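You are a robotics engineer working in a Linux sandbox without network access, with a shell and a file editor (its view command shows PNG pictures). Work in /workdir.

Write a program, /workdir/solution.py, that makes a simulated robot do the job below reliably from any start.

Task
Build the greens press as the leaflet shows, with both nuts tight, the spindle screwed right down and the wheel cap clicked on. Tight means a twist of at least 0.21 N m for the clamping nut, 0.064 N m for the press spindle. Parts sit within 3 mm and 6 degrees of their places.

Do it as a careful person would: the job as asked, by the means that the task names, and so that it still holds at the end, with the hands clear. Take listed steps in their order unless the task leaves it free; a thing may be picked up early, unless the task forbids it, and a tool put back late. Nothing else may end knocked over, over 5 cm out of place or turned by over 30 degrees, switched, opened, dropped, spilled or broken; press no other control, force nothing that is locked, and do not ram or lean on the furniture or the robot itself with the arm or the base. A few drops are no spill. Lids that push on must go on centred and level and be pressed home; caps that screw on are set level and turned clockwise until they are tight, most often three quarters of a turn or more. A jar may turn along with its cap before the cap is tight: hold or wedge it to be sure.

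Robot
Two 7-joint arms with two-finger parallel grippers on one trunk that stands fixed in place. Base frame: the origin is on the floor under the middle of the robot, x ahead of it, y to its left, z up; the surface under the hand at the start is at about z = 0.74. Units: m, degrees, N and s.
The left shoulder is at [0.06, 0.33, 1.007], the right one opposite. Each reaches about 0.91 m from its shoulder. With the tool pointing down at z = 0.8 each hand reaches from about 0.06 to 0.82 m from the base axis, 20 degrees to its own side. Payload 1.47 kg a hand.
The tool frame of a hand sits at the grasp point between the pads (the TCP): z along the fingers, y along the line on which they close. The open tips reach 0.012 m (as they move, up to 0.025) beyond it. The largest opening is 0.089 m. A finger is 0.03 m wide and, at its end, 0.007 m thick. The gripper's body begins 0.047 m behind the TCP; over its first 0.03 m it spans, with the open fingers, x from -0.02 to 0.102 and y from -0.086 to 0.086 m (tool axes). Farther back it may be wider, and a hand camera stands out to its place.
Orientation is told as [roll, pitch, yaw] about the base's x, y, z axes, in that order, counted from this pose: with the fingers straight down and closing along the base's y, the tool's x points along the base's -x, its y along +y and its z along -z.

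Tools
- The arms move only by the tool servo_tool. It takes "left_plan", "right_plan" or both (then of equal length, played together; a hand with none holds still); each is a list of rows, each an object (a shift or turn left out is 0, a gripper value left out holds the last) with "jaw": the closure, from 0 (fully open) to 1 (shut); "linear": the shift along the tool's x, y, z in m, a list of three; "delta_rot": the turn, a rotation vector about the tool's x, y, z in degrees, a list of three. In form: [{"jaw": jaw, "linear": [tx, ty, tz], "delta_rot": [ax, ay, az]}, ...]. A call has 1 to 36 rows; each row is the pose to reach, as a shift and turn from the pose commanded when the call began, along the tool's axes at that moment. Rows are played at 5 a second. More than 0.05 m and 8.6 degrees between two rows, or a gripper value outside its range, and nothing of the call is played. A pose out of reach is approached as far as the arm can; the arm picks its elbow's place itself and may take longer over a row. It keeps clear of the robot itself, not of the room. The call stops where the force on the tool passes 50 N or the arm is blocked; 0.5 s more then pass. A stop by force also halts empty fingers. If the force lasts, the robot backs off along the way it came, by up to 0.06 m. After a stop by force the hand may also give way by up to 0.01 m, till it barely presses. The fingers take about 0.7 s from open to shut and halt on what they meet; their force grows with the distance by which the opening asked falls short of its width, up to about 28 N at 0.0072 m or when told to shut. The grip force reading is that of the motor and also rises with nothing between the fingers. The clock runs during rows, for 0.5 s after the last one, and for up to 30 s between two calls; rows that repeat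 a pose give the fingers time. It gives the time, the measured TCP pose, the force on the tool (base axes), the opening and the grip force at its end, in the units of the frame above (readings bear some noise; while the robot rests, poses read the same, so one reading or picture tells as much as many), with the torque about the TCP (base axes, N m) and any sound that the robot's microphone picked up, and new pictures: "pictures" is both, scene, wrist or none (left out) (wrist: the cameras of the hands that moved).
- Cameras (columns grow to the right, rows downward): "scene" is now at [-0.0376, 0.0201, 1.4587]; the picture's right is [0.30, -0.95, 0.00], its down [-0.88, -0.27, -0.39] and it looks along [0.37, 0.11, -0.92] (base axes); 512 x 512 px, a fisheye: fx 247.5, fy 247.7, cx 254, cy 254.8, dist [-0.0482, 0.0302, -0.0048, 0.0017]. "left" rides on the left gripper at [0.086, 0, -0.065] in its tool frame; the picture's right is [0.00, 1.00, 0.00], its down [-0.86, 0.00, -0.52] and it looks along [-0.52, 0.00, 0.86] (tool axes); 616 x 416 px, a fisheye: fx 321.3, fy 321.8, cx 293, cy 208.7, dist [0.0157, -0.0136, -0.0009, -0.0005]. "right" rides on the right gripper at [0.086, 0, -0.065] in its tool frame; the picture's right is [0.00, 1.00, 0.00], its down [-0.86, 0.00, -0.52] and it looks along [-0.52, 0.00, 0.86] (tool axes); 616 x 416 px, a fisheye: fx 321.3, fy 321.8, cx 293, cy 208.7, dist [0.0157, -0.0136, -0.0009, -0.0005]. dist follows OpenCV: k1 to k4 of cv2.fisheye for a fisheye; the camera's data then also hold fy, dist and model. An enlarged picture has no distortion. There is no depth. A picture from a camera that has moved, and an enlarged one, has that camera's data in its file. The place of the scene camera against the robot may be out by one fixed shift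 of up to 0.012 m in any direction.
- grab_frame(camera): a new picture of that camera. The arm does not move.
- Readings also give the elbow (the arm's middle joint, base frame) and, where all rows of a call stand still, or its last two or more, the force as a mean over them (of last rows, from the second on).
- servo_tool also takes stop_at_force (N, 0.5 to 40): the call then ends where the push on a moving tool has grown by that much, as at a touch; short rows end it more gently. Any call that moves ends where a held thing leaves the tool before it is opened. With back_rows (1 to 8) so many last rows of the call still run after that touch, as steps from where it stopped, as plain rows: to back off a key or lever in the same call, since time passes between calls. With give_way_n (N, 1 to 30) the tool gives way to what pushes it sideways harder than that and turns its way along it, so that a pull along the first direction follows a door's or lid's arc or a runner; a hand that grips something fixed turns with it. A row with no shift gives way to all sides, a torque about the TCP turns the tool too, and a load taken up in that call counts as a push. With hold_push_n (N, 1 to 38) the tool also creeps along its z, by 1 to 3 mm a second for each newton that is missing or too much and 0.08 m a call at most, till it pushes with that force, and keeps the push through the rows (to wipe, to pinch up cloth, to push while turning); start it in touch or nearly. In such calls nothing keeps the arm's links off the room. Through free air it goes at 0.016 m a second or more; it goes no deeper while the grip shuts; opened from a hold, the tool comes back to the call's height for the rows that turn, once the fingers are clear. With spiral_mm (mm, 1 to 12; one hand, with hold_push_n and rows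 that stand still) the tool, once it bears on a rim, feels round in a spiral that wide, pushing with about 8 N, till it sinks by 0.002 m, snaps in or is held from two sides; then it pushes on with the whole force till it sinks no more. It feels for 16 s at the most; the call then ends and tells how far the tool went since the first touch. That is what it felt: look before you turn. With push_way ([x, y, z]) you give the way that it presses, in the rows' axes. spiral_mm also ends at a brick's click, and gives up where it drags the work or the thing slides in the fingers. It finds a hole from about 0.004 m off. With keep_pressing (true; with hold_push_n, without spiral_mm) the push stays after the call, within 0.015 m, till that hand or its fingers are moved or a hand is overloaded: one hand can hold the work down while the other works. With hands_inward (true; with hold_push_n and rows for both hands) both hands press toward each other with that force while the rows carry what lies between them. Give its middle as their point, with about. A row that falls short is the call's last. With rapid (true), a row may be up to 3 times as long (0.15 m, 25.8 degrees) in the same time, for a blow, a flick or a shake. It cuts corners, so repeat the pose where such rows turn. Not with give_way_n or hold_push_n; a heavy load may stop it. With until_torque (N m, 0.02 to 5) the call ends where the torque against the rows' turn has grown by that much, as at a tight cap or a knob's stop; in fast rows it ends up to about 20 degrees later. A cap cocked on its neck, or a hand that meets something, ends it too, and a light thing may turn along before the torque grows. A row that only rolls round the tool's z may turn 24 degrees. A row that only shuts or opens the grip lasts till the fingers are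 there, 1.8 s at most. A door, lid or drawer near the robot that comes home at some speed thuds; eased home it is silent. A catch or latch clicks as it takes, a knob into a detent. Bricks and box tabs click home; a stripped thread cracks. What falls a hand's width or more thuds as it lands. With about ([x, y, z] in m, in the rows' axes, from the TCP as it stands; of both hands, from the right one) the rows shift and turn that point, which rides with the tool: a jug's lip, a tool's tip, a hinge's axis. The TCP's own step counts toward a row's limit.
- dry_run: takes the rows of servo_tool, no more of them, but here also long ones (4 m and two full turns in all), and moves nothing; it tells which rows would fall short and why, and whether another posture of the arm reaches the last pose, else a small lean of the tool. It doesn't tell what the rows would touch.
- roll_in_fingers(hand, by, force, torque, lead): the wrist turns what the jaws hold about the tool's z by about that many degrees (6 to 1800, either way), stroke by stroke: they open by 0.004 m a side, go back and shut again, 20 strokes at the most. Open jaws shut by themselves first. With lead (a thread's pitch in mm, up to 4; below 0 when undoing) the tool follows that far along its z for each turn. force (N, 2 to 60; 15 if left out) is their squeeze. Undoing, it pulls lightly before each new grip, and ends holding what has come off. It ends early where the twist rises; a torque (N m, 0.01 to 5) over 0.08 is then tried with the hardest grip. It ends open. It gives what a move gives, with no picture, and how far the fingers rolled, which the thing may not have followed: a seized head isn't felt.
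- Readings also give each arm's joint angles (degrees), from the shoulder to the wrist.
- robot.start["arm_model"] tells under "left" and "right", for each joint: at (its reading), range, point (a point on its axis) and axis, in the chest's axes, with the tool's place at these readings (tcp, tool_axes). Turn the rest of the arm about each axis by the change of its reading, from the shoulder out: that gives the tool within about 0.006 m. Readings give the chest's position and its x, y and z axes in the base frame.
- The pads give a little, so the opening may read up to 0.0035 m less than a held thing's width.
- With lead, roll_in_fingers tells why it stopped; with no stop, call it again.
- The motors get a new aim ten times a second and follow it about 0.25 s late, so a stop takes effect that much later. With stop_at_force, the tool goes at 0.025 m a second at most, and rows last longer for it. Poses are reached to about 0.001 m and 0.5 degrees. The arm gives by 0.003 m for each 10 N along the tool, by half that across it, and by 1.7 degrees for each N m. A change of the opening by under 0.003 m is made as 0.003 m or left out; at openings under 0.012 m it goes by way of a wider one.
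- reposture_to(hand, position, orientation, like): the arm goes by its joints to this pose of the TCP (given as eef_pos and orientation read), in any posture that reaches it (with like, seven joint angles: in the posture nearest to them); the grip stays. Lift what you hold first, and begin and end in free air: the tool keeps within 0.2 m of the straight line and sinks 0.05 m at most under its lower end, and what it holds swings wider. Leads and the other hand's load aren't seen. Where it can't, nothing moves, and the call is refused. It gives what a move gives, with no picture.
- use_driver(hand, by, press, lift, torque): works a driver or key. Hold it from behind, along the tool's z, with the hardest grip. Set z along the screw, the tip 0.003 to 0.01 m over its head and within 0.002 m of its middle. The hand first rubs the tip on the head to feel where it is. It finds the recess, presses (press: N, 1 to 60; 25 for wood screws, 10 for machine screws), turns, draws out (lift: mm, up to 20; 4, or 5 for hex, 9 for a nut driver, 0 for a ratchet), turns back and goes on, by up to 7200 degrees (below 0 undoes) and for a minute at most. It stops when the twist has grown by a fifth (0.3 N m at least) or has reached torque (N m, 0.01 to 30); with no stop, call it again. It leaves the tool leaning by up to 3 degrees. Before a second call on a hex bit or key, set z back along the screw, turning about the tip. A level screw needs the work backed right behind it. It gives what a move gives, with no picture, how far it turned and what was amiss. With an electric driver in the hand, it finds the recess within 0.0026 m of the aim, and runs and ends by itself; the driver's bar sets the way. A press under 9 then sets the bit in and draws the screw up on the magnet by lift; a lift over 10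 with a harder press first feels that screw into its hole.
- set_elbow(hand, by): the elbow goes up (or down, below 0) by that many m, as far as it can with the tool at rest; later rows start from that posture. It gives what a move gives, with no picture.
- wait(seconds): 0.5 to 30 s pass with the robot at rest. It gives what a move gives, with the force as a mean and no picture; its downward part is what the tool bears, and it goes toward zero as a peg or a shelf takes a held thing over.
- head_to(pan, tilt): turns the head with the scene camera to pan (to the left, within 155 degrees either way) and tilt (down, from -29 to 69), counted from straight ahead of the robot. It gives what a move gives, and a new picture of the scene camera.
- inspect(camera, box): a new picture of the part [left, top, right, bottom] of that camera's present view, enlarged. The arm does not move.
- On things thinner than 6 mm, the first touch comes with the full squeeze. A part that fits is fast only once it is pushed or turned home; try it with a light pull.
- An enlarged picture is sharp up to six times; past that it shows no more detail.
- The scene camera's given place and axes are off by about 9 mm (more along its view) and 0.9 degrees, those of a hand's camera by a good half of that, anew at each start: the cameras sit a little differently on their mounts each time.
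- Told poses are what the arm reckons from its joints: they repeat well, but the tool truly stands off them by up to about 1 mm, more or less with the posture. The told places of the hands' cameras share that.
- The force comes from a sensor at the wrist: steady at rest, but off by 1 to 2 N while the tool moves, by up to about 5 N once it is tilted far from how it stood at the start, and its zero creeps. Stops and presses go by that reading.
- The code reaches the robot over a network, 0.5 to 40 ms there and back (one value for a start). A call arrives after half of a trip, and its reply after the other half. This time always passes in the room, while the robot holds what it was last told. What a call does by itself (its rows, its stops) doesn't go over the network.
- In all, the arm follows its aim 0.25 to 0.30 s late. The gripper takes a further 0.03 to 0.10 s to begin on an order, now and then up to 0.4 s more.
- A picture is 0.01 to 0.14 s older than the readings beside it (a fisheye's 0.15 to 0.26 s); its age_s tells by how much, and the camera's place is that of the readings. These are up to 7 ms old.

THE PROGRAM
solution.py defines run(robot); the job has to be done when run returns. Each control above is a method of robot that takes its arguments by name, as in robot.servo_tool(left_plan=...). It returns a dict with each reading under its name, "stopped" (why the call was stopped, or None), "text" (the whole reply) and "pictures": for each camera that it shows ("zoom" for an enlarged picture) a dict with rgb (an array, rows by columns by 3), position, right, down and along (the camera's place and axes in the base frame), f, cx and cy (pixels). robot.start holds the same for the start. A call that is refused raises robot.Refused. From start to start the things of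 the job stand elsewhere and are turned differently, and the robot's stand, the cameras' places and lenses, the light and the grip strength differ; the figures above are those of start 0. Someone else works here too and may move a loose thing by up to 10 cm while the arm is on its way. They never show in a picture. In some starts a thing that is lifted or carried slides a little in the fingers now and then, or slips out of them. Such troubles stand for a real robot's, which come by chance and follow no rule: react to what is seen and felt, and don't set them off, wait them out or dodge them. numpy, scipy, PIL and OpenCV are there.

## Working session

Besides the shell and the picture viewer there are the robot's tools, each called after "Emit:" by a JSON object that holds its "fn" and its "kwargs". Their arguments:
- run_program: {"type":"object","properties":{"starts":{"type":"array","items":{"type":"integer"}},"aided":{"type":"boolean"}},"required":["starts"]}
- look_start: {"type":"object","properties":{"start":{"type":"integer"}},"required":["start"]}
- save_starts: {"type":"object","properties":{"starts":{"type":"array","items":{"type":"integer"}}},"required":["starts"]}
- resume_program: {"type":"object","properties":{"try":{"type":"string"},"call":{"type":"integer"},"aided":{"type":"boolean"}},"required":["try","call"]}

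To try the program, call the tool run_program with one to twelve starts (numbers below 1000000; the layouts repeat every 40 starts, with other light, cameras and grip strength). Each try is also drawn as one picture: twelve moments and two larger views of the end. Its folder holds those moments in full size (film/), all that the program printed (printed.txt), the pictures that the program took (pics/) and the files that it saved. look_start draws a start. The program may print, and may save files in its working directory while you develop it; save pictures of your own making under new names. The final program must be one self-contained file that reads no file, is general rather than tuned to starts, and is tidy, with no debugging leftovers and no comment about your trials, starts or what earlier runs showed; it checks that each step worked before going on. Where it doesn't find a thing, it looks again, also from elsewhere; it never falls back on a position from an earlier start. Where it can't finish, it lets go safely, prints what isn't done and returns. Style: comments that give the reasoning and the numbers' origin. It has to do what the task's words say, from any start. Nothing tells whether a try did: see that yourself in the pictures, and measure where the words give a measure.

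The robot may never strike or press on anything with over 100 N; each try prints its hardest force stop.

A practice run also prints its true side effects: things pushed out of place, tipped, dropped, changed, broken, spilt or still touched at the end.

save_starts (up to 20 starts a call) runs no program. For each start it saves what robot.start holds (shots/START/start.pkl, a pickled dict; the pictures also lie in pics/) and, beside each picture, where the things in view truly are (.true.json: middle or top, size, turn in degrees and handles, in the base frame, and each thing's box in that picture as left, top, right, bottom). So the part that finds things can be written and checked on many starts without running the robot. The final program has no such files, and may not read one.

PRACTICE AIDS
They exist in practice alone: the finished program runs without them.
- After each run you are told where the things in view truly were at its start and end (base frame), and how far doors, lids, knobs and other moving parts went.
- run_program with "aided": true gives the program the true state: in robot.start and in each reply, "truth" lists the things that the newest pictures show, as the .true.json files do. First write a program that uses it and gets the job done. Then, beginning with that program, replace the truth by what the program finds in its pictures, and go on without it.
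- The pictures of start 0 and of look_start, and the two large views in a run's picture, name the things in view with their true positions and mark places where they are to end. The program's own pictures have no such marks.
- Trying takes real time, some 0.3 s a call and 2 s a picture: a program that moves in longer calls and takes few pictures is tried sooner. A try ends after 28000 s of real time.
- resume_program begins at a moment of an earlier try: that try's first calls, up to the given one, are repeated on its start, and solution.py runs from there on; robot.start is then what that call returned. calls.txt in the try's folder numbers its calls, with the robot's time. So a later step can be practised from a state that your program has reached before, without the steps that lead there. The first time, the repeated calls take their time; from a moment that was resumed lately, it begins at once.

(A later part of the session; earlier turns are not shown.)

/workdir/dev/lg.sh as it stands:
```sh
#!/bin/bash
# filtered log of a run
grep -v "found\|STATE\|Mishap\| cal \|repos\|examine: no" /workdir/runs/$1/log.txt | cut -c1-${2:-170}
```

```bash
cd /workdir; dev/lg.sh 046_start309 210 | sed -n '/=== step 7/,$p' | head -70
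```

```text
=== step 7 short spacer t883 call 324
 pick short spacer left (0.409 -0.229 z8 lean0 b0) [-60.   0.  -0.] w22 roomy t883 call 324
  o52 sight spacer [-0.6 -0.7 0.0|0.0 0.0 0.0] 0.90
   #329 servo l {'stop_at_force': 5} z36.0 F [0.3, 0.6, 1.2] w 0.0376 stopped in row 6 (left hand): FORCE;  
TROUBLE the fingers didn't get hold of the short spacer
=== step 7 short spacer t894 call 333
 pick short spacer left (0.409 -0.230 z8 lean0 b0) [-15.   0.  -0.] w22 roomy t894 call 333
  o53 sight spacer [-0.1 -0.6 0.0|0.0 0.0 0.0] 0.90
   #338 servo l {'stop_at_force': 5} z35.9 F [0.0, -0.1, 1.3] w 0.0384 stopped in row 7 (left hand): FORCE;  
TROUBLE the fingers didn't get hold of the short spacer
=== step 7 short spacer t904 call 342
 pick short spacer left (0.409 -0.231 z8 lean0 b0) [-105.    0.   -0.] w22 roomy t904 call 342
  o54 sight spacer [0.5 0.9 0.0|0.0 0.0 -0.0] 0.88
   #347 servo l {'stop_at_force': 5} z36.0 F [-0.3, 0.8, 1.9] w 0.0384 stopped in row 7 (left hand): FORCE;  
TROUBLE the fingers didn't get hold of the short spacer
=== step 7 short spacer t915 call 351
  HUNT short spacer 22s round 1 0.75(0.370 -0.286 z7 lean1 b-0) 0.52(0.412 -0.232 z11 lean89 b168) 0.47(0.646 0.111 z43 lean1 b-0) 0.47(0.634 0.205 z143 lean90 b-90) 0.45(0.648 0.186 z140 lean1 b90)
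  o56 IDENT spacer at [ 0.37  -0.286  0.738] -> 0.90 (0.369 -0.285 z8 lean0 b-0)  1s
  o58 IDENT spacer at [0.646 0.111 0.775] -> 0.00 (0.666 0.158 z50 lean99 b88)  10s
  o60 IDENT spacer at [0.634 0.205 0.872] -> 0.00 (0.647 0.191 z146 lean65 b-18)  20s
  o62 IDENT spacer at [0.648 0.186 0.872] -> 0.39 (0.681 0.162 z145 lean83 b-179)  19s
  o64 IDENT spacer at [0.627 0.2   0.751] -> 0.61 (0.636 0.206 z22 lean98 b90)  580s
TROUBLE no hand can take the short spacer to its place
=== step 7 short spacer t1696 call 411
  HUNT short spacer 28s round 2 0.73(0.370 -0.284 z8 lean1 b-0) 0.59(0.410 -0.229 z8 lean1 b-0) 0.44(0.640 0.063 z42 lean90 b-155) 0.38(0.572 0.100 z19 lean88 b-8) 0.36(0.617 0.140 z22 lean4 b0)
  o66 IDENT spacer at [ 0.37  -0.284  0.739] -> 0.92 (0.368 -0.285 z8 lean0 b-0)  2s
  o68 IDENT spacer at [0.64  0.063 0.771] -> 0.00 (0.649 0.077 z43 lean90 b-68)  10s
  o70 IDENT spacer at [0.572 0.1   0.748] -> 0.00 (0.593 0.080 z22 lean65 b-178)  12s
  o72 IDENT spacer at [0.617 0.14  0.754] -> 0.00 (0.644 0.109 z36 lean90 b180)  8s
  o74 IDENT spacer at [0.628 0.085 0.776] -> 0.00 (0.628 0.085 z44 lean0 b0)  6s
  o76 IDENT spacer at [0.643 0.183 0.9  ] -> -0.00 (0.660 0.162 z172 lean23 b-20)  12s
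  HUNT short spacer 32s round 3 0.53(0.410 -0.230 z9 lean1 b-0) 0.44(0.575 0.189 z21 lean89 b10) 0.44(0.577 0.203 z20 lean89 b10) 0.42(0.575 0.152 z21 lean89 b10) 0.40(0.587 0.136 z21 lean88 b-75)
  o78 IDENT spacer at [0.575 0.189 0.75 ] -> 0.00 (0.578 0.169 z13 lean70 b180)  17s
  o80 IDENT spacer at [0.577 0.203 0.749] -> 0.00 (0.579 0.198 z16 lean70 b180)  16s
  o82 IDENT spacer at [0.575 0.152 0.75 ] -> 0.42 (0.579 0.134 z19 lean69 b180)  16s
  o84 IDENT spacer at [0.587 0.136 0.749] -> 0.54 (0.578 0.117 z19 lean78 b180)  12s
  o86 IDENT spacer at [0.596 0.154 0.749] -> 0.50 (0.579 0.120 z22 lean77 b-180)  11s
  o88 IDENT spacer at [0.695 0.174 0.75 ] -> 0.32 (0.690 0.157 z29 lean98 b63)  17s
  HUNT short spacer 33s round 4 0.53(0.410 -0.230 z9 lean1 b-0) 0.46(0.577 0.178 z21 lean86 b-2) 0.46(0.578 0.199 z21 lean87 b2) 0.37(0.586 0.206 z20 lean89 b90) 0.34(0.578 0.204 z18 lean1 b0)
  o90 IDENT spacer at [0.577 0.178 0.749] -> 0.35 (0.578 0.196 z22 lean81 b-180)  16s
  o92 IDENT spacer at [0.669 0.203 0.749] -> 0.00 (0.651 0.189 z19 lean13 b125)  14s
  o94 IDENT spacer at [0.586 0.206 0.748] -> 0.42 (0.579 0.198 z17 lean68 b180)  16s
  o96 IDENT spacer at [0.578 0.199 0.749] -> 0.36 (0.582 0.201 z18 lean67 b88)  14s
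  o98 IDENT spacer at [0.727 0.203 0.75 ] -> 0.54 (0.729 0.201 z16 lean90 b180)  13s
 pick short spacer left (0.729 0.201 z16 lean90 b180) [-90.  41.  -0.] w16 roomy t2393 call 588
  o99 sight spacer [-0.9 -0.0 0.0|-0.0 0.0 0.5] 0.49
  o101 IDENT spacer at [0.729 0.201 0.745] -> 0.51 (0.729 0.200 z19 lean90 b0)  13s
   not as expected (0.729 0.200 z19 lean90 b0)
 pick short spacer left (0.729 0.200 z19 lean90 b0) [ 90. -31.  -0.] w16 roomy t2427 call 597
  o102 sight spacer [-0.4 3.9 0.0|0.0 0.0 -0.6] 0.53
  o104 IDENT spacer at [0.729 0.2   0.749] -> 0.57 (0.729 0.201 z17 lean90 b0)  21s
   #610 servo l {'stop_at_force': 5} z34.7 F [-0.4, 0.0, 0.7] w 0.0319 stopped in row 30 (left hand): FORCE;  
TROUBLE the fingers didn't get hold of the short spacer
=== step 7 short spacer t2494 call 615
 pick short spacer left (0.729 0.201 z17 lean90 b0) [-90.  41.  -0.] w16 roomy t2497 call 615
  o105 sight spacer [-0.5 0.0 0.0|-0.0 0.0 -0.1] 0.52
  o107 IDENT spacer at [0.729 0.201 0.746] -> 0.54 (0.729 0.201 z19 lean90 b0)  23s
TROUBLE the fingers didn't get hold of the short spacer
=== step 7 short spacer t2564 call 633
 pick short spacer left (0.729 0.201 z19 lean90 b0) [-90.  36.  -0.] w16 roomy t2566 call 633
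  o108 sight spacer [-0.5 -0.1 0.0|-0.0 0.0 0.1] 0.48
  o110 IDENT spacer at [0.729 0.201 0.748] -> 0.57 (0.729 0.201 z16 lean90 b0)  26s
   #645 servo l {'stop_at_force': 5} z39.8 F [-0.4, 0.0, 0.2] w 0.0323 stopped in row 36 (left hand): FORCE;  
TROUBLE the fingers didn't get hold of the short spacer
=== step 7 short spacer t2632 call 650
  HUNT short spacer 25s round 5 0.68(0.369 -0.284 z7 lean2 b-0) 0.55(0.409 -0.229 z8 lean2 b-0) 0.50(0.646 0.113 z42 lean0 b-0) 0.45(0.578 0.104 z20 lean90 b148) 0.41(0.627 0.181 z142 lean88 b173)
  o112 IDENT spacer at [ 0.369 -0.284  0.739] -> 0.91 (0.368 -0.285 z8 lean0 b-0)  1s
  o114 IDENT spacer at [0.627 0.181 0.871] -> 0.00 (0.647 0.189 z144 lean51 b-21)  12s
  o116 IDENT spacer at [0.726 0.145 0.749] -> 0.53 (0.729 0.186 z18 lean90 b180)  15s
  o118 IDENT spacer at [0.646 0.113 0.774] -> 0.00 (0.659 0.157 z45 lean78 b-97)  9s
```

```bash
cd /workdir; dev/lg.sh 046_start300 230 | sed -n '/=== step 15/,$p' | head -50; grep "found.*spacer" runs/046_start309/log.txt | cut -c1-120
```

```text
=== step 15 press spindle t2282 call 525
 pick press spindle right (0.848 -0.172 z15 lean80 b61) [-35.  29.  12.] w15 roomy t2302 call 525
  o96 sight spindle [-3.0 0.6 0.0|-0.0 -0.0 1.1] 0.77
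  o97 take spindle [-1.0 1.1 0.0|0.0 -0.0 -0.8] 0.81
 set down (0.484 0.139 z7 lean80 b-135) [136.   0.  10.] 
   #538 servo r {'stop_at_force': 5} z50.9 F [-0.5, 0.2, -0.2] w 0.0159 stopped in row 12 (right hand): FORCE;  
  o98 let_go spindle [2.6 -2.3 0.0|-0.0 0.0 5.0] 0.51
  o100 IDENT spindle at [0.451 0.106 0.74 ] -> 0.38 (0.464 0.096 z15 lean80 b-121)  17s
TROUBLE the press spindle is gone from its place
=== step 15 press spindle t2384 call 553
  HUNT press spindle 41s round 1 0.63(0.630 0.263 z57 lean1 b0) 0.63(0.459 0.100 z14 lean80 b-129) 0.59(0.601 0.118 z58 lean0 b-0) 0.53(0.614 0.110 z57 lean1 b0) 0.49(0.656 0.118 z57 lean0 b-0)
  o102 IDENT spindle at [0.63  0.263 0.75 ] -> 0.00 (0.636 0.261 z46 lean162 b-48)  36s
  o104 IDENT spindle at [0.601 0.118 0.751] -> 0.00 (0.596 0.135 z58 lean18 b-78)  28s
  o106 IDENT spindle at [0.614 0.11  0.75 ] -> 0.34 (0.640 0.110 z57 lean24 b27)  17s
  o108 IDENT spindle at [0.656 0.118 0.75 ] -> 0.00 (0.644 0.134 z33 lean130 b-160)  34s
  o110 IDENT spindle at [0.569 0.197 0.778] -> 0.42 (0.572 0.187 z84 lean22 b39)  18s
  o112 IDENT spindle at [0.647 0.264 0.751] -> 0.00 (0.631 0.261 z47 lean16 b165)  30s
  HUNT press spindle 48s round 2 0.68(0.461 0.099 z16 lean80 b-129) 0.63(0.609 0.264 z25 lean77 b168) 0.55(0.698 0.152 z58 lean1 b-0) 0.46(0.597 0.275 z57 lean2 b-0) 0.45(0.587 0.123 z23 lean80 b127)
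  o114 IDENT spindle at [0.609 0.264 0.747] -> 0.00 (0.628 0.254 z46 lean163 b-55)  21s
  o116 IDENT spindle at [0.698 0.152 0.75 ] -> 0.37 (0.701 0.167 z53 lean163 b99)  35s
  o118 IDENT spindle at [0.461 0.099 0.741] -> 0.35 (0.465 0.095 z15 lean80 b-120)  24s
  o120 IDENT spindle at [0.597 0.275 0.75 ] -> 0.00 (0.618 0.267 z34 lean113 b158)  15s
  o122 IDENT spindle at [0.587 0.123 0.748] -> 0.00 (0.586 0.134 z51 lean163 b79)  23s
  o124 IDENT spindle at [0.642 0.18  0.775] -> 0.00 (0.612 0.184 z81 lean25 b-153)  23s
  HUNT press spindle 57s round 3 0.68(0.464 0.096 z14 lean80 b-130) 0.46(0.597 0.275 z57 lean2 b-0) 0.46(0.686 0.170 z57 lean1 b-0) 0.45(0.644 0.207 z84 lean1 b-0) 0.44(0.626 0.275 z58 lean2 b-0)
  o126 IDENT spindle at [0.686 0.17  0.75 ] -> 0.00 (0.684 0.188 z52 lean146 b102)  32s
  o128 IDENT spindle at [0.644 0.207 0.777] -> 0.00 (0.606 0.252 z66 lean59 b-174)  24s
  o130 IDENT spindle at [0.648 0.084 0.749] -> 0.00 (0.629 0.098 z57 lean12 b130)  34s
  o132 IDENT spindle at [0.589 0.243 0.751] -> 0.00 (0.623 0.229 z32 lean80 b-174)  14s
  o134 IDENT spindle at [ 0.677 -0.23   0.738] -> 0.00 (0.685 -0.236 z22 lean80 b-1)  13s
  o136 IDENT spindle at [0.692 0.901 0.739] -> 0.00 (0.671 0.882 z33 lean131 b-160)  15s
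TROUBLE the press spindle is nowhere to be seen
=== step 15 press spindle t3451 call 737
  HUNT press spindle 33s round 4 0.66(0.459 0.100 z14 lean79 b-127) 0.57(0.615 0.110 z57 lean1 b-0) 0.53(0.627 0.292 z56 lean3 b0) 0.52(0.671 0.191 z85 lean0 b-0) 0.52(0.651 0.169 z83 lean1 b-0)
  o138 IDENT spindle at [0.627 0.292 0.749] -> 0.00 (0.608 0.275 z44 lean49 b158)  23s
  o140 IDENT spindle at [0.671 0.191 0.778] -> 0.31 (0.686 0.215 z95 lean0 b0)  21s
  o142 IDENT spindle at [0.651 0.169 0.776] -> 0.00 (0.636 0.139 z50 lean80 b-67)  24s
  o144 IDENT spindle at [0.685 0.146 0.749] -> 0.00 (0.675 0.159 z47 lean147 b-142)  32s
  o146 IDENT spindle at [0.626 0.276 0.753] -> 0.00 (0.644 0.257 z41 lean147 b-40)  26s
  o148 IDENT spindle at [0.674 0.255 0.75 ] -> 0.00 (0.658 0.242 z15 lean80 b20)  32s
  HUNT press spindle 45s round 5 0.64(0.463 0.099 z16 lean79 b-126) 0.50(0.698 0.153 z57 lean0 b0) 0.49(0.632 0.275 z55 lean1 b0) 0.47(0.667 0.149 z57 lean0 b-0) 0.46(0.640 0.111 z23 lean80 b12)
  o150 IDENT spindle at [0.667 0.149 0.75 ] -> 0.00 (0.678 0.163 z47 lean146 b80)  29s
  o152 IDENT spindle at [0.64  0.111 0.749] -> 0.00 (0.636 0.120 z42 lean132 b-160)  23s
  o154 IDENT spindle at [0.646 0.223 0.776] -> 0.00 (0.677 0.229 z93 lean0 b0)  26s
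  o156 IDENT spindle at [0.653 0.264 0.747] -> 0.00 (0.646 0.250 z46 lean162 b-60)  31s
  o158 IDENT spindle at [0.669 0.246 0.75 ] -> 0.00 (0.665 0.227 z23 lean86 b38)  31s
  o160 IDENT spindle at [0.698 0.153 0.749] -> 0.38 (0.699 0.168 z55 lean163 b103)  31s
  HUNT press spindle 50s round 6 0.70(0.464 0.097 z16 lean80 b-130) 0.50(0.624 0.281 z25 lean80 b149) 0.49(0.679 0.161 z59 lean2 b0) 0.49(0.653 0.264 z24 lean78 b-53) 0.49(0.685 0.182 z57 lean4 b0)
  o162 IDENT spindle at [0.628 0.207 0.775] -> 0.00 (0.612 0.206 z50 lean80 b-80)  16s
  o164 IDENT spindle at [0.451 0.092 0.738] -> 0.33 (0.454 0.092 z22 lean114 b-121)  18s
  found short spacer (array([ 0.409, -0.229,  0.74 ]), 0, 0) 0.57 0.45 0.12
  found short spacer (array([ 0.37 , -0.284,  0.74 ]), 0, 0) 0.45 0.12 0.09
```

```bash
cd /workdir; ls; ls dev src runs | head -120; wc -l src/*
```

```text
__pycache__
dev
pics
runs
shots
solution.py
src
src_bak1
src_bak2
src_bak3
src_bak4
src_bak5
src_bak6
start0
dev:
base.py
cam.py
det.py
dims.py
ed.py
h_base.py
h_c2.py
h_cal.py
h_dims.py
h_drop.py
h_flip.py
h_flipw.py
h_job.py
h_kin.py
h_lim.py
h_sp.py
h_survey.py
h_t1.py
h_t2.py
hrank.py
hunts.py
hv.py
idt.py
kin.py
kjob.py
ksim.py
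lg.sh
lst.py
mk.sh
ov.py
st.py
sv.py
tools.py

runs:
002_start1
004_start0
005_start0
006_start0
007_start0
008_start0
009_start13
010_start40
010_start51
011_start40
011_start41
011_start42
011_start43
011_start44
011_start45
011_start46
011_start47
011_start48
011_start49
012_start41
012_start42
012_start43
012_start46
012_start47
013_start46
014_start46
015_start46
016_start46
017_start46
018_start46
019_start46
020_start46
021_start46
022_start63
022_start67
022_start73
023_start63
024_start63
025_start73
026_start73
027_start73
028_start73
029_start73
030_start73
031_start73
032_start73
033_start81
033_start82
033_start83
033_start86
034_start46
034_start83
035_start82
035_start83
036_start121
036_start122
036_start126
036_start143
037_start120
037_start124
037_start125
037_start127
037_start128
037_start129
037_start130
037_start131
037_start132
037_start133
037_start134
037_start162
038_start200
038_start202
038_start204
038_start205
038_start207
038_start208
038_start209
038_start212
038_start213
038_start214
039_start205
039_start207
040_start205
041_start205
    81 src/p1_geom.py
   327 src/p2_shapes.py
   325 src/p3_vision.py
   160 src/p4_find.py
   291 src/p5_arm.py
   133 src/p6_plan.py
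   441 src/p7_cell.py
   212 src/p8_job.py
  1970 total
```

```bash
cd /workdir; cat src/p7_cell*
```

```text
# --------------------------------------------------------------------------
# The workplace: finding parts, picking them up and putting them down
# --------------------------------------------------------------------------

# What to look for and how many. Things of a rare colour or a large size come first,
# so that they can't be mistaken for the later ones.
KIT = {BEAM: 2, WHEEL: 1, STAND: 1, DISH: 1, PLATE: 1, CUP: 1, TRIVET: 1, LEAFLET: 1,
       SLEEVE: 2, BLOCK: 1, BUSH: 1, NUT: 2, WASHER: 2, CAP: 1, SPINDLE: 1, SPACER: 2}
# From these places, a third of a metre up, the hand cameras see all that the hands reach.
LOOKOUTS = {"right": [(0.72, -0.22), (0.42, -0.2)],
            "left": [(0.42, 0.55), (0.7, 0.55), (0.69, 0.18), (0.44, 0.18)]}
# Where a camera is checked from: height, bearing and distance aside. Turning the hand shows up an
# error in the camera's place, going aside one in its roll, and coming closer one in its aim.
FAR = [(0.23, -110, -0.07), (0.23, 0, 0), (0.23, 110, 0.07)]        # high enough to clear the rods
NEAR = [(0.055, -110, 0), (0.11, 0, -0.07), (0.055, 0, 0), (0.11, 0, 0.07), (0.055, 110, 0)]
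# The share of its edges that a thing must show. In plain view it shows over 0.7; chance gives up to 0.55.
SURE = 0.6          # where it may have been moved
SEEN = 0.45         # where only its exact place is in doubt
GLIMPSED = 0.3      # where it has just been felt to be
TOUCH = 5           # N: well above the force reading's noise, well below what the pads hold


class Workplace:
    def __init__(self, robot):
        self.robot = robot
        self.arms = [Arm(robot, "right"), Arm(robot, "left")]
        self.things = []        # everything known to be on the table
        self.loose = []         # those of them that are still to be fitted
        self.strays = set()     # the kinds of part that have gone missing
        self.dead_ends = []     # where a part was looked or reached for in vain
        self.survey, self.rounds = None, 0

    # ---- taking turns

    def park(self, arm):
        """Move a hand up and out to its own side, clear of the table and the other arm.

        Drawn in further, the upper arm would stand upright, from where the shoulder may flip over."""
        home = hand_pose((0.56, 0.6 * arm.sign, 1.04), 28 * arm.sign)
        if apart(arm.pose, home) > 0.02:
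            arm.travel(home, self.things, OPEN)
        if arm.twisted():
            arm.untwist()

    def go(self, arm, pose, opening=None):
        for other in self.arms:
            if other is not arm or (arm.twisted() and arm.load is None):
                self.park(other)
        arm.travel(pose, self.things, opening)

    def others(self, part):
        return [thing for thing in self.things if thing is not part]

    # ---- looking over the table

    def look_round(self, arm):
        """Pictures of the arm's side of the table; each round sees it from a new angle."""
        swing = (0, 1, -1)[self.rounds % 3]
        views = []
        for x, y in LOOKOUTS[arm.side]:
            self.go(arm, hand_pose((x - 0.02 * abs(swing), y + 0.05 * swing, 1.08), -20 * swing, 24), OPEN)
            views.append(arm.picture())
        arm.table_hue = np.median([view.table_hue() for view in views], axis=0)
        return views

    def calibrate(self, arm, thing, stations, span):
        """Correct the hand camera's pose by views of a flat part. Returns whether it worked."""
        views, middle = [], thing.pose[:3, 3]
        for height, way, aside in stations:
            way += arm.outward(middle)
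            pose = hand_pose(middle + aside * heading(way + 90) + (0, 0, height), way)
            self.go(arm, arm.raised(pose, self.things, MARGIN, OPEN))
            views.append(arm.close_up(thing.points(), 2 * span + 2 * MM))
            views[-1].hidden_by = self.others(thing)
        fix, pose, agreed = calibrate(views, thing, span)
        if agreed:
            arm.fix, thing.pose = arm.fix @ fix, pose
        return agreed

    def take_stock(self):
        """Calibrate the cameras and find everything."""
        views, marks = [], {}
        for arm in self.arms:
            arm.unwind()
        for arm in self.arms:
            while arm not in marks:
                own = self.look_round(arm)
                survey = Survey(own)
                # A hand that points down reaches 0.65 m with ease.
                area = survey.within([arm.shoulder], 0.65)
                flat = (thing for shape in (WHEEL, BEAM, TRIVET)
                        for score, thing in survey.detect(shape, [], area) if score > 0.35)
                mark = next((thing for thing in flat if self.calibrate(arm, thing, FAR, 12 * MM)), None)
                if mark is not None:
                    marks[arm] = mark
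                elif self.rounds < 3:
                    self.rounds += 1
                else:
                    raise Trouble(f"the {arm.side} camera finds no part to check itself on")
            for view in own:
                view.correct(arm.fix)
            views += own
        self.list_kit(views)
        # Now that the obstacles are known, the cameras can be checked from close by.
        for arm, mark in reversed(marks.items()):
            flat = sorted((thing for thing in self.loose if thing.shape in (WHEEL, BEAM)),
                          key=lambda thing: apart(thing.pose, mark.pose))
            any(self.calibrate(arm, thing, NEAR, 2 * MM) for thing in flat
                if np.linalg.norm((thing.middle() - arm.shoulder)[:2]) < 0.68)

    def missing(self, shape):
        return KIT[shape] - sum(thing.shape.name == shape.name for thing in self.things)

    def list_kit(self, views=(), hints=()):
        """Find all that is missing. A faint match counts only after looks from more angles."""
        views = list(views)
        for looks, least in enumerate((0.3, 0.22, 0.15)):
            if looks or not views:
                self.rounds += 1
                views += [view for arm in self.arms for view in self.look_round(arm)]
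            self.survey = Survey(views)
            # Strays come last, as they may lie on any other thing.
            for shape in sorted(filter(self.missing, KIT), key=lambda shape: shape in self.strays):
                if shape in self.strays:
                    self.hunt(shape, hints, SURE - 0.05 * looks)
                else:
                    for _ in range(self.missing(shape)):
                        self.pick_out(shape, hints, least)
            if not any(self.missing(shape) for shape in KIT if shape not in (LEAFLET, BLOCK)):
                return

    def detect(self, shape, hints):
        stands = [thing.middle() for thing in self.things if thing.shape is STAND]
        # The leaflet matters only if it stands by the press, anything else if it is in reach.
        area = (self.survey.within(stands, 0.4) if shape is LEAFLET and stands
                else self.survey.within([arm.shoulder for arm in self.arms], REACH))
        known = [thing for thing in self.things if not (shape is SLEEVE and thing.shape is PEG)]
        # Known things lend their colour to what lies behind them: the leaflet is as white as a spacer.
        survey = Survey(self.survey.views, known) if shape in (SPACER, *self.strays) else self.survey
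        poses = [hint.pose for hint in hints if hint.shape is shape]
        return survey.detect(shape, known, area, shape in self.strays, poses)

    def pick_out(self, shape, hints, least):
        """Add the likeliest thing of this shape to the known ones, if it scores at least this."""
        for score, thing in self.detect(shape, hints)[:1]:
            # Of mere obstacles, rather one too many. Many things in a room are grey like the spindle.
            if score > {LEAFLET: 0.15, BLOCK: 0.15, SPINDLE: 1.6 * least}.get(shape, least):
                self.add(thing)

    def hunt(self, shape, hints, least):
        """Follow the best leads to a stray part; only a close look tells which is true."""
        leads = sorted(self.detect(shape, hints), key=lambda lead: -lead[0] * 0.7 ** self.doubts(lead[1]))
        for _, thing in leads[:6]:
            if self.missing(shape) and self.examine(thing, least):
                self.add(thing)

    def doubts(self, thing):
        return sum(np.linalg.norm(thing.middle() - place) < 0.02 for place in self.dead_ends)

    def add(self, thing):
        self.things.append(thing)
        if thing.shape.pinches:
            self.loose.append(thing)
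        on_rack = lean(thing.pose) < 5 and abs(thing.pose[2, 3] - TABLE - 8 * MM) < 4 * MM
        if thing.shape is SLEEVE and on_rack and not any(
                other.shape is STAND and apart(thing.pose, other.pose) < 0.14 for other in self.things):
            self.things.append(Thing(PEG, standing(*thing.pose[:2, 3])))

    def forget(self, thing):
        self.things, self.loose = self.others(thing), [part for part in self.loose if part is not thing]

    def find(self, shape, hints=()):
        """The loose things of this shape. If one is missing, the table is looked over again."""
        if self.missing(shape):
            hints = [*hints, *self.loose]
            for part in self.loose:     # whatever moved it may have moved others as well
                self.forget(part)
            if shape.pinches:
                self.strays.add(shape)
            self.list_kit(hints=hints)
        known = [thing for thing in (self.loose if shape.pinches else self.things) if thing.shape is shape]
        if not known:
            raise Trouble(f"the {shape.name} is nowhere to be seen")
        return known

    # ---- looking closely

    def measure(self, views, thing, span, turns=0):
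        """The pose of a thing that rests where it is thought to, give or take `span`, and its support."""
        for view in views:
            view.hidden_by = self.others(thing)
        # The two edges of a thin wall are easily mixed up, so a poor match is sought anew
        # from a little nearer and farther.
        results = []
        for dz in (0, 2 * MM, -2 * MM):
            guess = search(views, thing.shape, shift(z=dz) @ thing.pose, span, thing.likely_turns(turns))
            results.append(fit(views, thing.shape, guess, [0.003, 0.003, 0.001, 0, 0, 3 if turns else 0]))
            if results[-1][1] > 0.75:
                break
        pose, support = max(results, key=lambda result: result[1])
        # One picture tells the distance poorly, so go along the line of sight to the known height.
        seen = carry(pose, views[0].edges(thing.shape, pose)[0] if support else [(0, 0, 0)])
        ray = seen.mean(0) - views[0].pose[:3, 3] if len(seen) else np.array([0, 0, -1])
        return shift(*ray * (thing.pose[2, 3] - pose[2, 3]) / ray[2]) @ pose, support

    def examine(self, part, least):
        """Look at a part's place from two sides and find out how it lies. Returns whether it is there."""
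        middle = part.middle()

        def vantage(arm, way):
            poses = [hand_pose(middle, arm.outward(middle) + way, tilt) for tilt in (0, 15, 30, 45)]
            poses = [pose @ shift(z=max(0.1, CRUISE - middle[2]) / pose[2, 2]) for pose in poses]
            return min((arm.raised(pose, self.things, MARGIN, OPEN) for pose in poses), key=arm.cost)

        plans = {arm: [vantage(arm, way) for way in (-50, 50)] for arm in self.arms}
        arm, views = min(plans, key=lambda arm: sum(map(arm.cost, plans[arm]))), []
        for pose in plans[arm]:
            if np.isfinite(arm.cost(pose)):
                self.go(arm, pose, OPEN)
                views.append(arm.close_up(middle[None], 0.03 + max(part.shape.radius, part.shape.height / 2)))
                views[-1].hidden_by = self.others(part)
        if views:
            pose, support = identify(views, part.shape, part.foot(), arm.table_hue, self.others(part))
            if support > least:
                # Of the poses that look the same, take the nearest to what was thought.
                spin = bearing((inverse(pose) @ part.pose)[:3, 0])
                part.pose = pose @ turn("Z", spin - wrap(spin, max(1, part.shape.period)))
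                return True
        self.dead_ends.append(middle)
        return False

    def relocate(self, part):
        if not self.examine(part, 0.5):
            self.forget(part)
            raise Trouble(f"the {part.shape.name} is gone from its place")

    def hover(self, arm, pose, part):
        """Above a grasp: the open hand is clear of everything and its tips are over the part."""
        top = carry(part.pose, part.shape.body)[:, 2].max()
        tips = carry(pose, [(x, 0, tip_length(OPEN)) for x in (-PAD, PAD)])[:, 2].min()
        pose = shift(z=max(0, top + MARGIN - tips)) @ pose
        return arm.in_reach(arm.raised(pose, self.things, MARGIN, OPEN))

    def sight(self, grasp):
        """Go above a part and measure it. Returns whether it lies as the grasp expects."""
        arm, part = grasp.arm, grasp.thing
        expected, above = part.pose, self.hover(arm, grasp.pose, part)
        self.go(arm, above, OPEN)
        pose, support = self.measure([arm.close_up(part.points(), 15 * MM)], part, 10 * MM, 8)
        if support > SURE:
            part.pose = pose
        else:
            self.relocate(part)
        as_expected = np.abs(part.points() - carry(expected, part.shape.body)).max() < 8 * MM
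        if as_expected and support <= SURE:
            self.go(arm, above, OPEN)
        return as_expected

    def feel_load(self, arm, view):
        """Check how the part lies in the fingers. Returns whether it has slid."""
        part = arm.load
        part.pose = arm.pose @ arm.grip
        pose, support = self.measure([view], part, 3 * MM, 1)
        if apart(pose, part.pose) < 0.8 * MM and support > arm.grip_support - 0.2:
            return False
        # Between the pads it can only sink, swing about the line on which they close, and droop.
        pads = frame(carry(arm.pose, (0, 0, 0.015))) @ turn("Z", bearing(arm.pose[:3, 1]) - 90)
        pose, support = max((fit([view], part.shape, shift(z=-drop * MM) @ part.pose,
                                 [0.0003, 0.0002, 0.004, 1, 6, 0], 4 * MM, pads) for drop in (0, 4, 8)),
                            key=lambda result: result[1])
        if support > SEEN:
            part.pose, arm.grip, arm.grip_support = pose, inverse(arm.pose) @ pose, support
        return True

    # ---- handling

    def take(self, grasp):
        """Come down on a part from above, shut the fingers on it and lift it clear."""
        arm, part = grasp.arm, grasp.thing
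        target = part.pose @ grasp.hold
        above = frame(np.r_[target[:2, 3], arm.pose[2, 3]], target[:3, :3])
        arm.set_jaws(grasp.opening)
        arm.play(arm.line(arm.pose, above) + arm.line(above, target, 5 * MM) + [target], stop_at_force=TOUCH)
        if arm.pose[2, 3] - target[2, 3] < max(2 * MM, grasp.pinch.bite / 2):
            arm.set_jaws(0)
        if not arm.holds(grasp.pinch) or arm.width > grasp.opening - 3 * MM:
            self.dead_ends.append(part.middle())
            if self.doubts(part) > 2:       # it may be something else that looks like it
                self.forget(part)
            raise arm.failed(target, f"the fingers didn't get hold of the {part.shape.name}")
        # The pads have centred the part between them; while it still rests, its height is sure.
        grip = inverse(arm.pose) @ part.pose
        grip[1, 3] = inverse(grasp.hold)[1, 3]
        part.pose = arm.pose @ grip
        pose, support = self.measure([arm.close_up(part.points(), 6 * MM)], part, 3 * MM, 2)
        arm.load, arm.held_width, arm.grip_support = part, arm.width, support
        arm.found = shift(*-part.foot()) @ part.pose
        # A bowl that is held by its wall is seen too much from the side to be measured well.
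        arm.grip = inverse(arm.pose) @ pose if support > SEEN and part.shape not in (DISH, CUP) else grip
        stopped = arm.move(arm.raised(arm.pose, self.others(part), MARGIN, *arm.bulk()), 0.015)
        if stopped or arm.lost_load():
            raise Trouble(f"the {part.shape.name} didn't come along: {stopped}")

    def aim_at(self, arm, seat, mate):
        """Carry the load above its seat and line it up, by one picture of both it and its mate.

        Returns the seat as that picture shows it."""
        part = arm.load
        self.go(arm, arm.raised(seat @ inverse(arm.grip), self.others(part), MARGIN, *arm.bulk()))
        part.pose = arm.pose @ arm.grip
        view = arm.close_up(np.vstack([part.points(), carry(seat, part.shape.body)]), 12 * MM)
        self.feel_load(arm, view)
        if mate is not None:
            pose, support = self.measure([view], mate, 3 * MM)
            if support > SEEN:
                seat = pose @ inverse(mate.pose) @ seat
        arm.move(shift(z=part.pose[2, 3] - seat[2, 3]) @ seat @ inverse(arm.grip))
        return seat

    def lower(self, arm, seat):
        """Lower the load to its seat; where it catches on a rim, feel for the way in."""
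        part, goal, free = arm.load, seat @ inverse(arm.grip), arm.force
        # A wide part touches early, since it hangs up to two degrees askew.
        slack = 2 * MM + part.shape.radius / 28
        for force in [TOUCH] + [2 * TOUCH] * 5:     # a part on a rod rubs a little
            before = arm.pose[2, 3]
            arm.move(shift(z=-MM) @ goal, 3 * MM, stop_at_force=force)
            if before - arm.pose[2, 3] < 1.5 * MM and arm.pose[2, 3] - goal[2, 3] > slack:
                # A tight fit takes a firm push; the pads hold 25 N.
                push, spiral = (25, 2) if part.shape in (BUSH, CAP) else (8, 4)
                arm.push(push, spiral_mm=spiral)
            if arm.lost_load():
                raise Trouble(f"the {part.shape.name} left the fingers")
            if arm.pose[2, 3] - goal[2, 3] < slack:
                return
            # The arm gives by 0.15 mm a newton across the tool; going that way ends the rubbing.
            goal[:2, 3] = arm.pose[:2, 3]
            arm.move(shift(*(arm.force - free)[:2] * 0.15 * MM) @ arm.pose)
        raise arm.failed(goal, f"the {part.shape.name} sticks {(arm.pose - goal)[2, 3] / MM:.0f} mm above its seat")

    def let_go(self, arm, seat, opening, least=GLIMPSED):
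        """Open the fingers, rise, and measure where the part has come to rest."""
        part, arm.load = arm.load, None
        part.pose = frame(np.r_[(arm.pose @ arm.grip)[:2, 3], seat[2, 3]], seat[:3, :3])
        arm.set_jaws(opening)
        arm.move(self.hover(arm, arm.pose, part), 0.015)
        arm.set_jaws(OPEN)
        pose, support = self.measure([arm.close_up(part.points(), 10 * MM)], part, 4 * MM, 4)
        if support > least:
            part.pose = pose
        else:
            self.relocate(part)

    def set_down(self, arm, spot, opening, tumble=False):
        """Put the load on the bare table and let go at the first touch; more pushing would tip it."""
        part, goal = arm.load, spot @ inverse(arm.grip)
        self.go(arm, arm.raised(goal, self.others(part), MARGIN, *arm.bulk()))
        arm.move(shift(z=-4 * MM) @ goal, 2 * MM, stop_at_force=TOUCH)
        if arm.lost_load():
            raise Trouble(f"the {part.shape.name} left the fingers")
        if not tumble:
            return self.let_go(arm, spot, opening, SURE)
        part.pose, arm.load = shift(z=TABLE - Thing(part.shape, spot).foot()[2]) @ spot, None
        arm.set_jaws(opening)
        arm.move(shift(z=3 * MM) @ arm.pose @ way_back(part.shape), 5 * MM)
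        arm.move(arm.raised(arm.pose, self.things, MARGIN, OPEN), 0.015)
        self.relocate(part)

    def put_on(self, arm, seat, opening, mate, drop):
        """Put the load on its seat, or let it go `drop` above."""
        part = arm.load
        seat = self.aim_at(arm, seat, mate)
        self.lower(arm, shift(z=drop) @ seat)
        if drop:
            # A long part swings between the pads before the wrist feels that one end has caught.
            self.feel_load(arm, arm.close_up(carry(arm.pose @ arm.grip, part.shape.body), 0))
            if lean(part.pose) > 2:
                raise Trouble(f"the {part.shape.name} has caught at one end")
        self.let_go(arm, seat, opening)

    def recover(self):
        """After a mishap, get both hands empty and up in the clear."""
        for arm in self.arms:
            if arm.load is not None and arm.lost_load():
                self.forget(arm.load)
                arm.load = None
            if arm.load is not None:
                arm.move(arm.raised(arm.pose, self.others(arm.load), MARGIN, *arm.bulk()), 0.01)
                self.put_aside(arm)
            else:
                arm.set_jaws(min(OPEN, arm.width + 8 * MM))
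                arm.move(arm.raised(shift(z=0.01) @ arm.pose, self.things, MARGIN, OPEN), 0.015)

    def put_aside(self, arm):
        """Set the load down on a free place of the table: upright, or else as it was found."""
        part, others, opening = arm.load, self.others(arm.load), arm.width + 10 * MM
        for rest, spot in product((np.eye(4), arm.found), self.spare_places(part)):
            seats = [spot @ turn("Z", yaw) @ rest for yaw in range(0, 360, 30)]
            seat = min(seats, key=lambda seat: arm.cost(seat @ inverse(arm.grip)))
            pose = seat @ inverse(arm.grip)
            if (np.isfinite(arm.cost(pose)) and not arm.failures(pose)
                    and Thing(part.shape, seat).gap(others) > 0.01
                    and clearance(arm.balls(pose, opening), others) > 0):
                return self.set_down(arm, seat, opening)
        raise Trouble(f"there is no room to put the {part.shape.name} down")

    def spare_places(self, part):
        """Free places on the table for this part, those first that are nearest to both shoulders."""
        survey, radius, yaw = self.survey, part.shape.radius, 0
        room = np.minimum(survey.room(self.others(part)), survey.inland - 0.02)
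        if part.shape is BEAM:      # it needs only a strip, across the robot's front like the stand
            room, radius, yaw = minimum_filter1d(room, int(0.22 / survey.CELL), axis=1), 0.025, 90
        far = np.max([np.linalg.norm(survey.grid - arm.shoulder[:2], axis=2) for arm in self.arms], axis=0)
        cost = np.where(room > radius + 0.015, np.abs(far - 0.58) - 1.5 * room, np.inf)
        for _ in range(6):
            cell = np.unravel_index(cost.argmin(), cost.shape)
            if np.isfinite(cost[cell]):
                yield standing(*survey.grid[cell], TABLE, yaw)
                cost[np.linalg.norm(survey.grid - survey.grid[cell], axis=2) < 0.07] = np.inf

    def bring_closer(self, part, seat, arm):
        """Make one move after which the arm can better take the part to its seat.

        What the arm can't take as it lies is stood upright where it can."""
        shape, others = part.shape, self.others(part)
        spots = [spot for spot in self.spare_places(part)
                 if plan_move(Thing(shape, spot), seat, [arm], others, SLANTS_TO_FIT)]
        overturned = shape.rescues and lean(part.pose) > 20
        plan = None if overturned else plan_transfer(part, spots, self.arms, others)
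        tumble = plan is None
        for pinches in (shape.rescues, any_pinches(part)):
            plan = plan or plan_tumble(part, pinches, spots, self.arms, others)
        if plan is None:
            self.dead_ends.append(part.middle())
            self.forget(part)       # it, or something next to it, may have been seen wrongly
            raise Trouble(f"no hand can take the {shape.name} to its place")
        pick, end = plan
        if self.sight(pick):
            self.take(pick)
            self.set_down(pick.arm, end, pick.opening, tumble)
```

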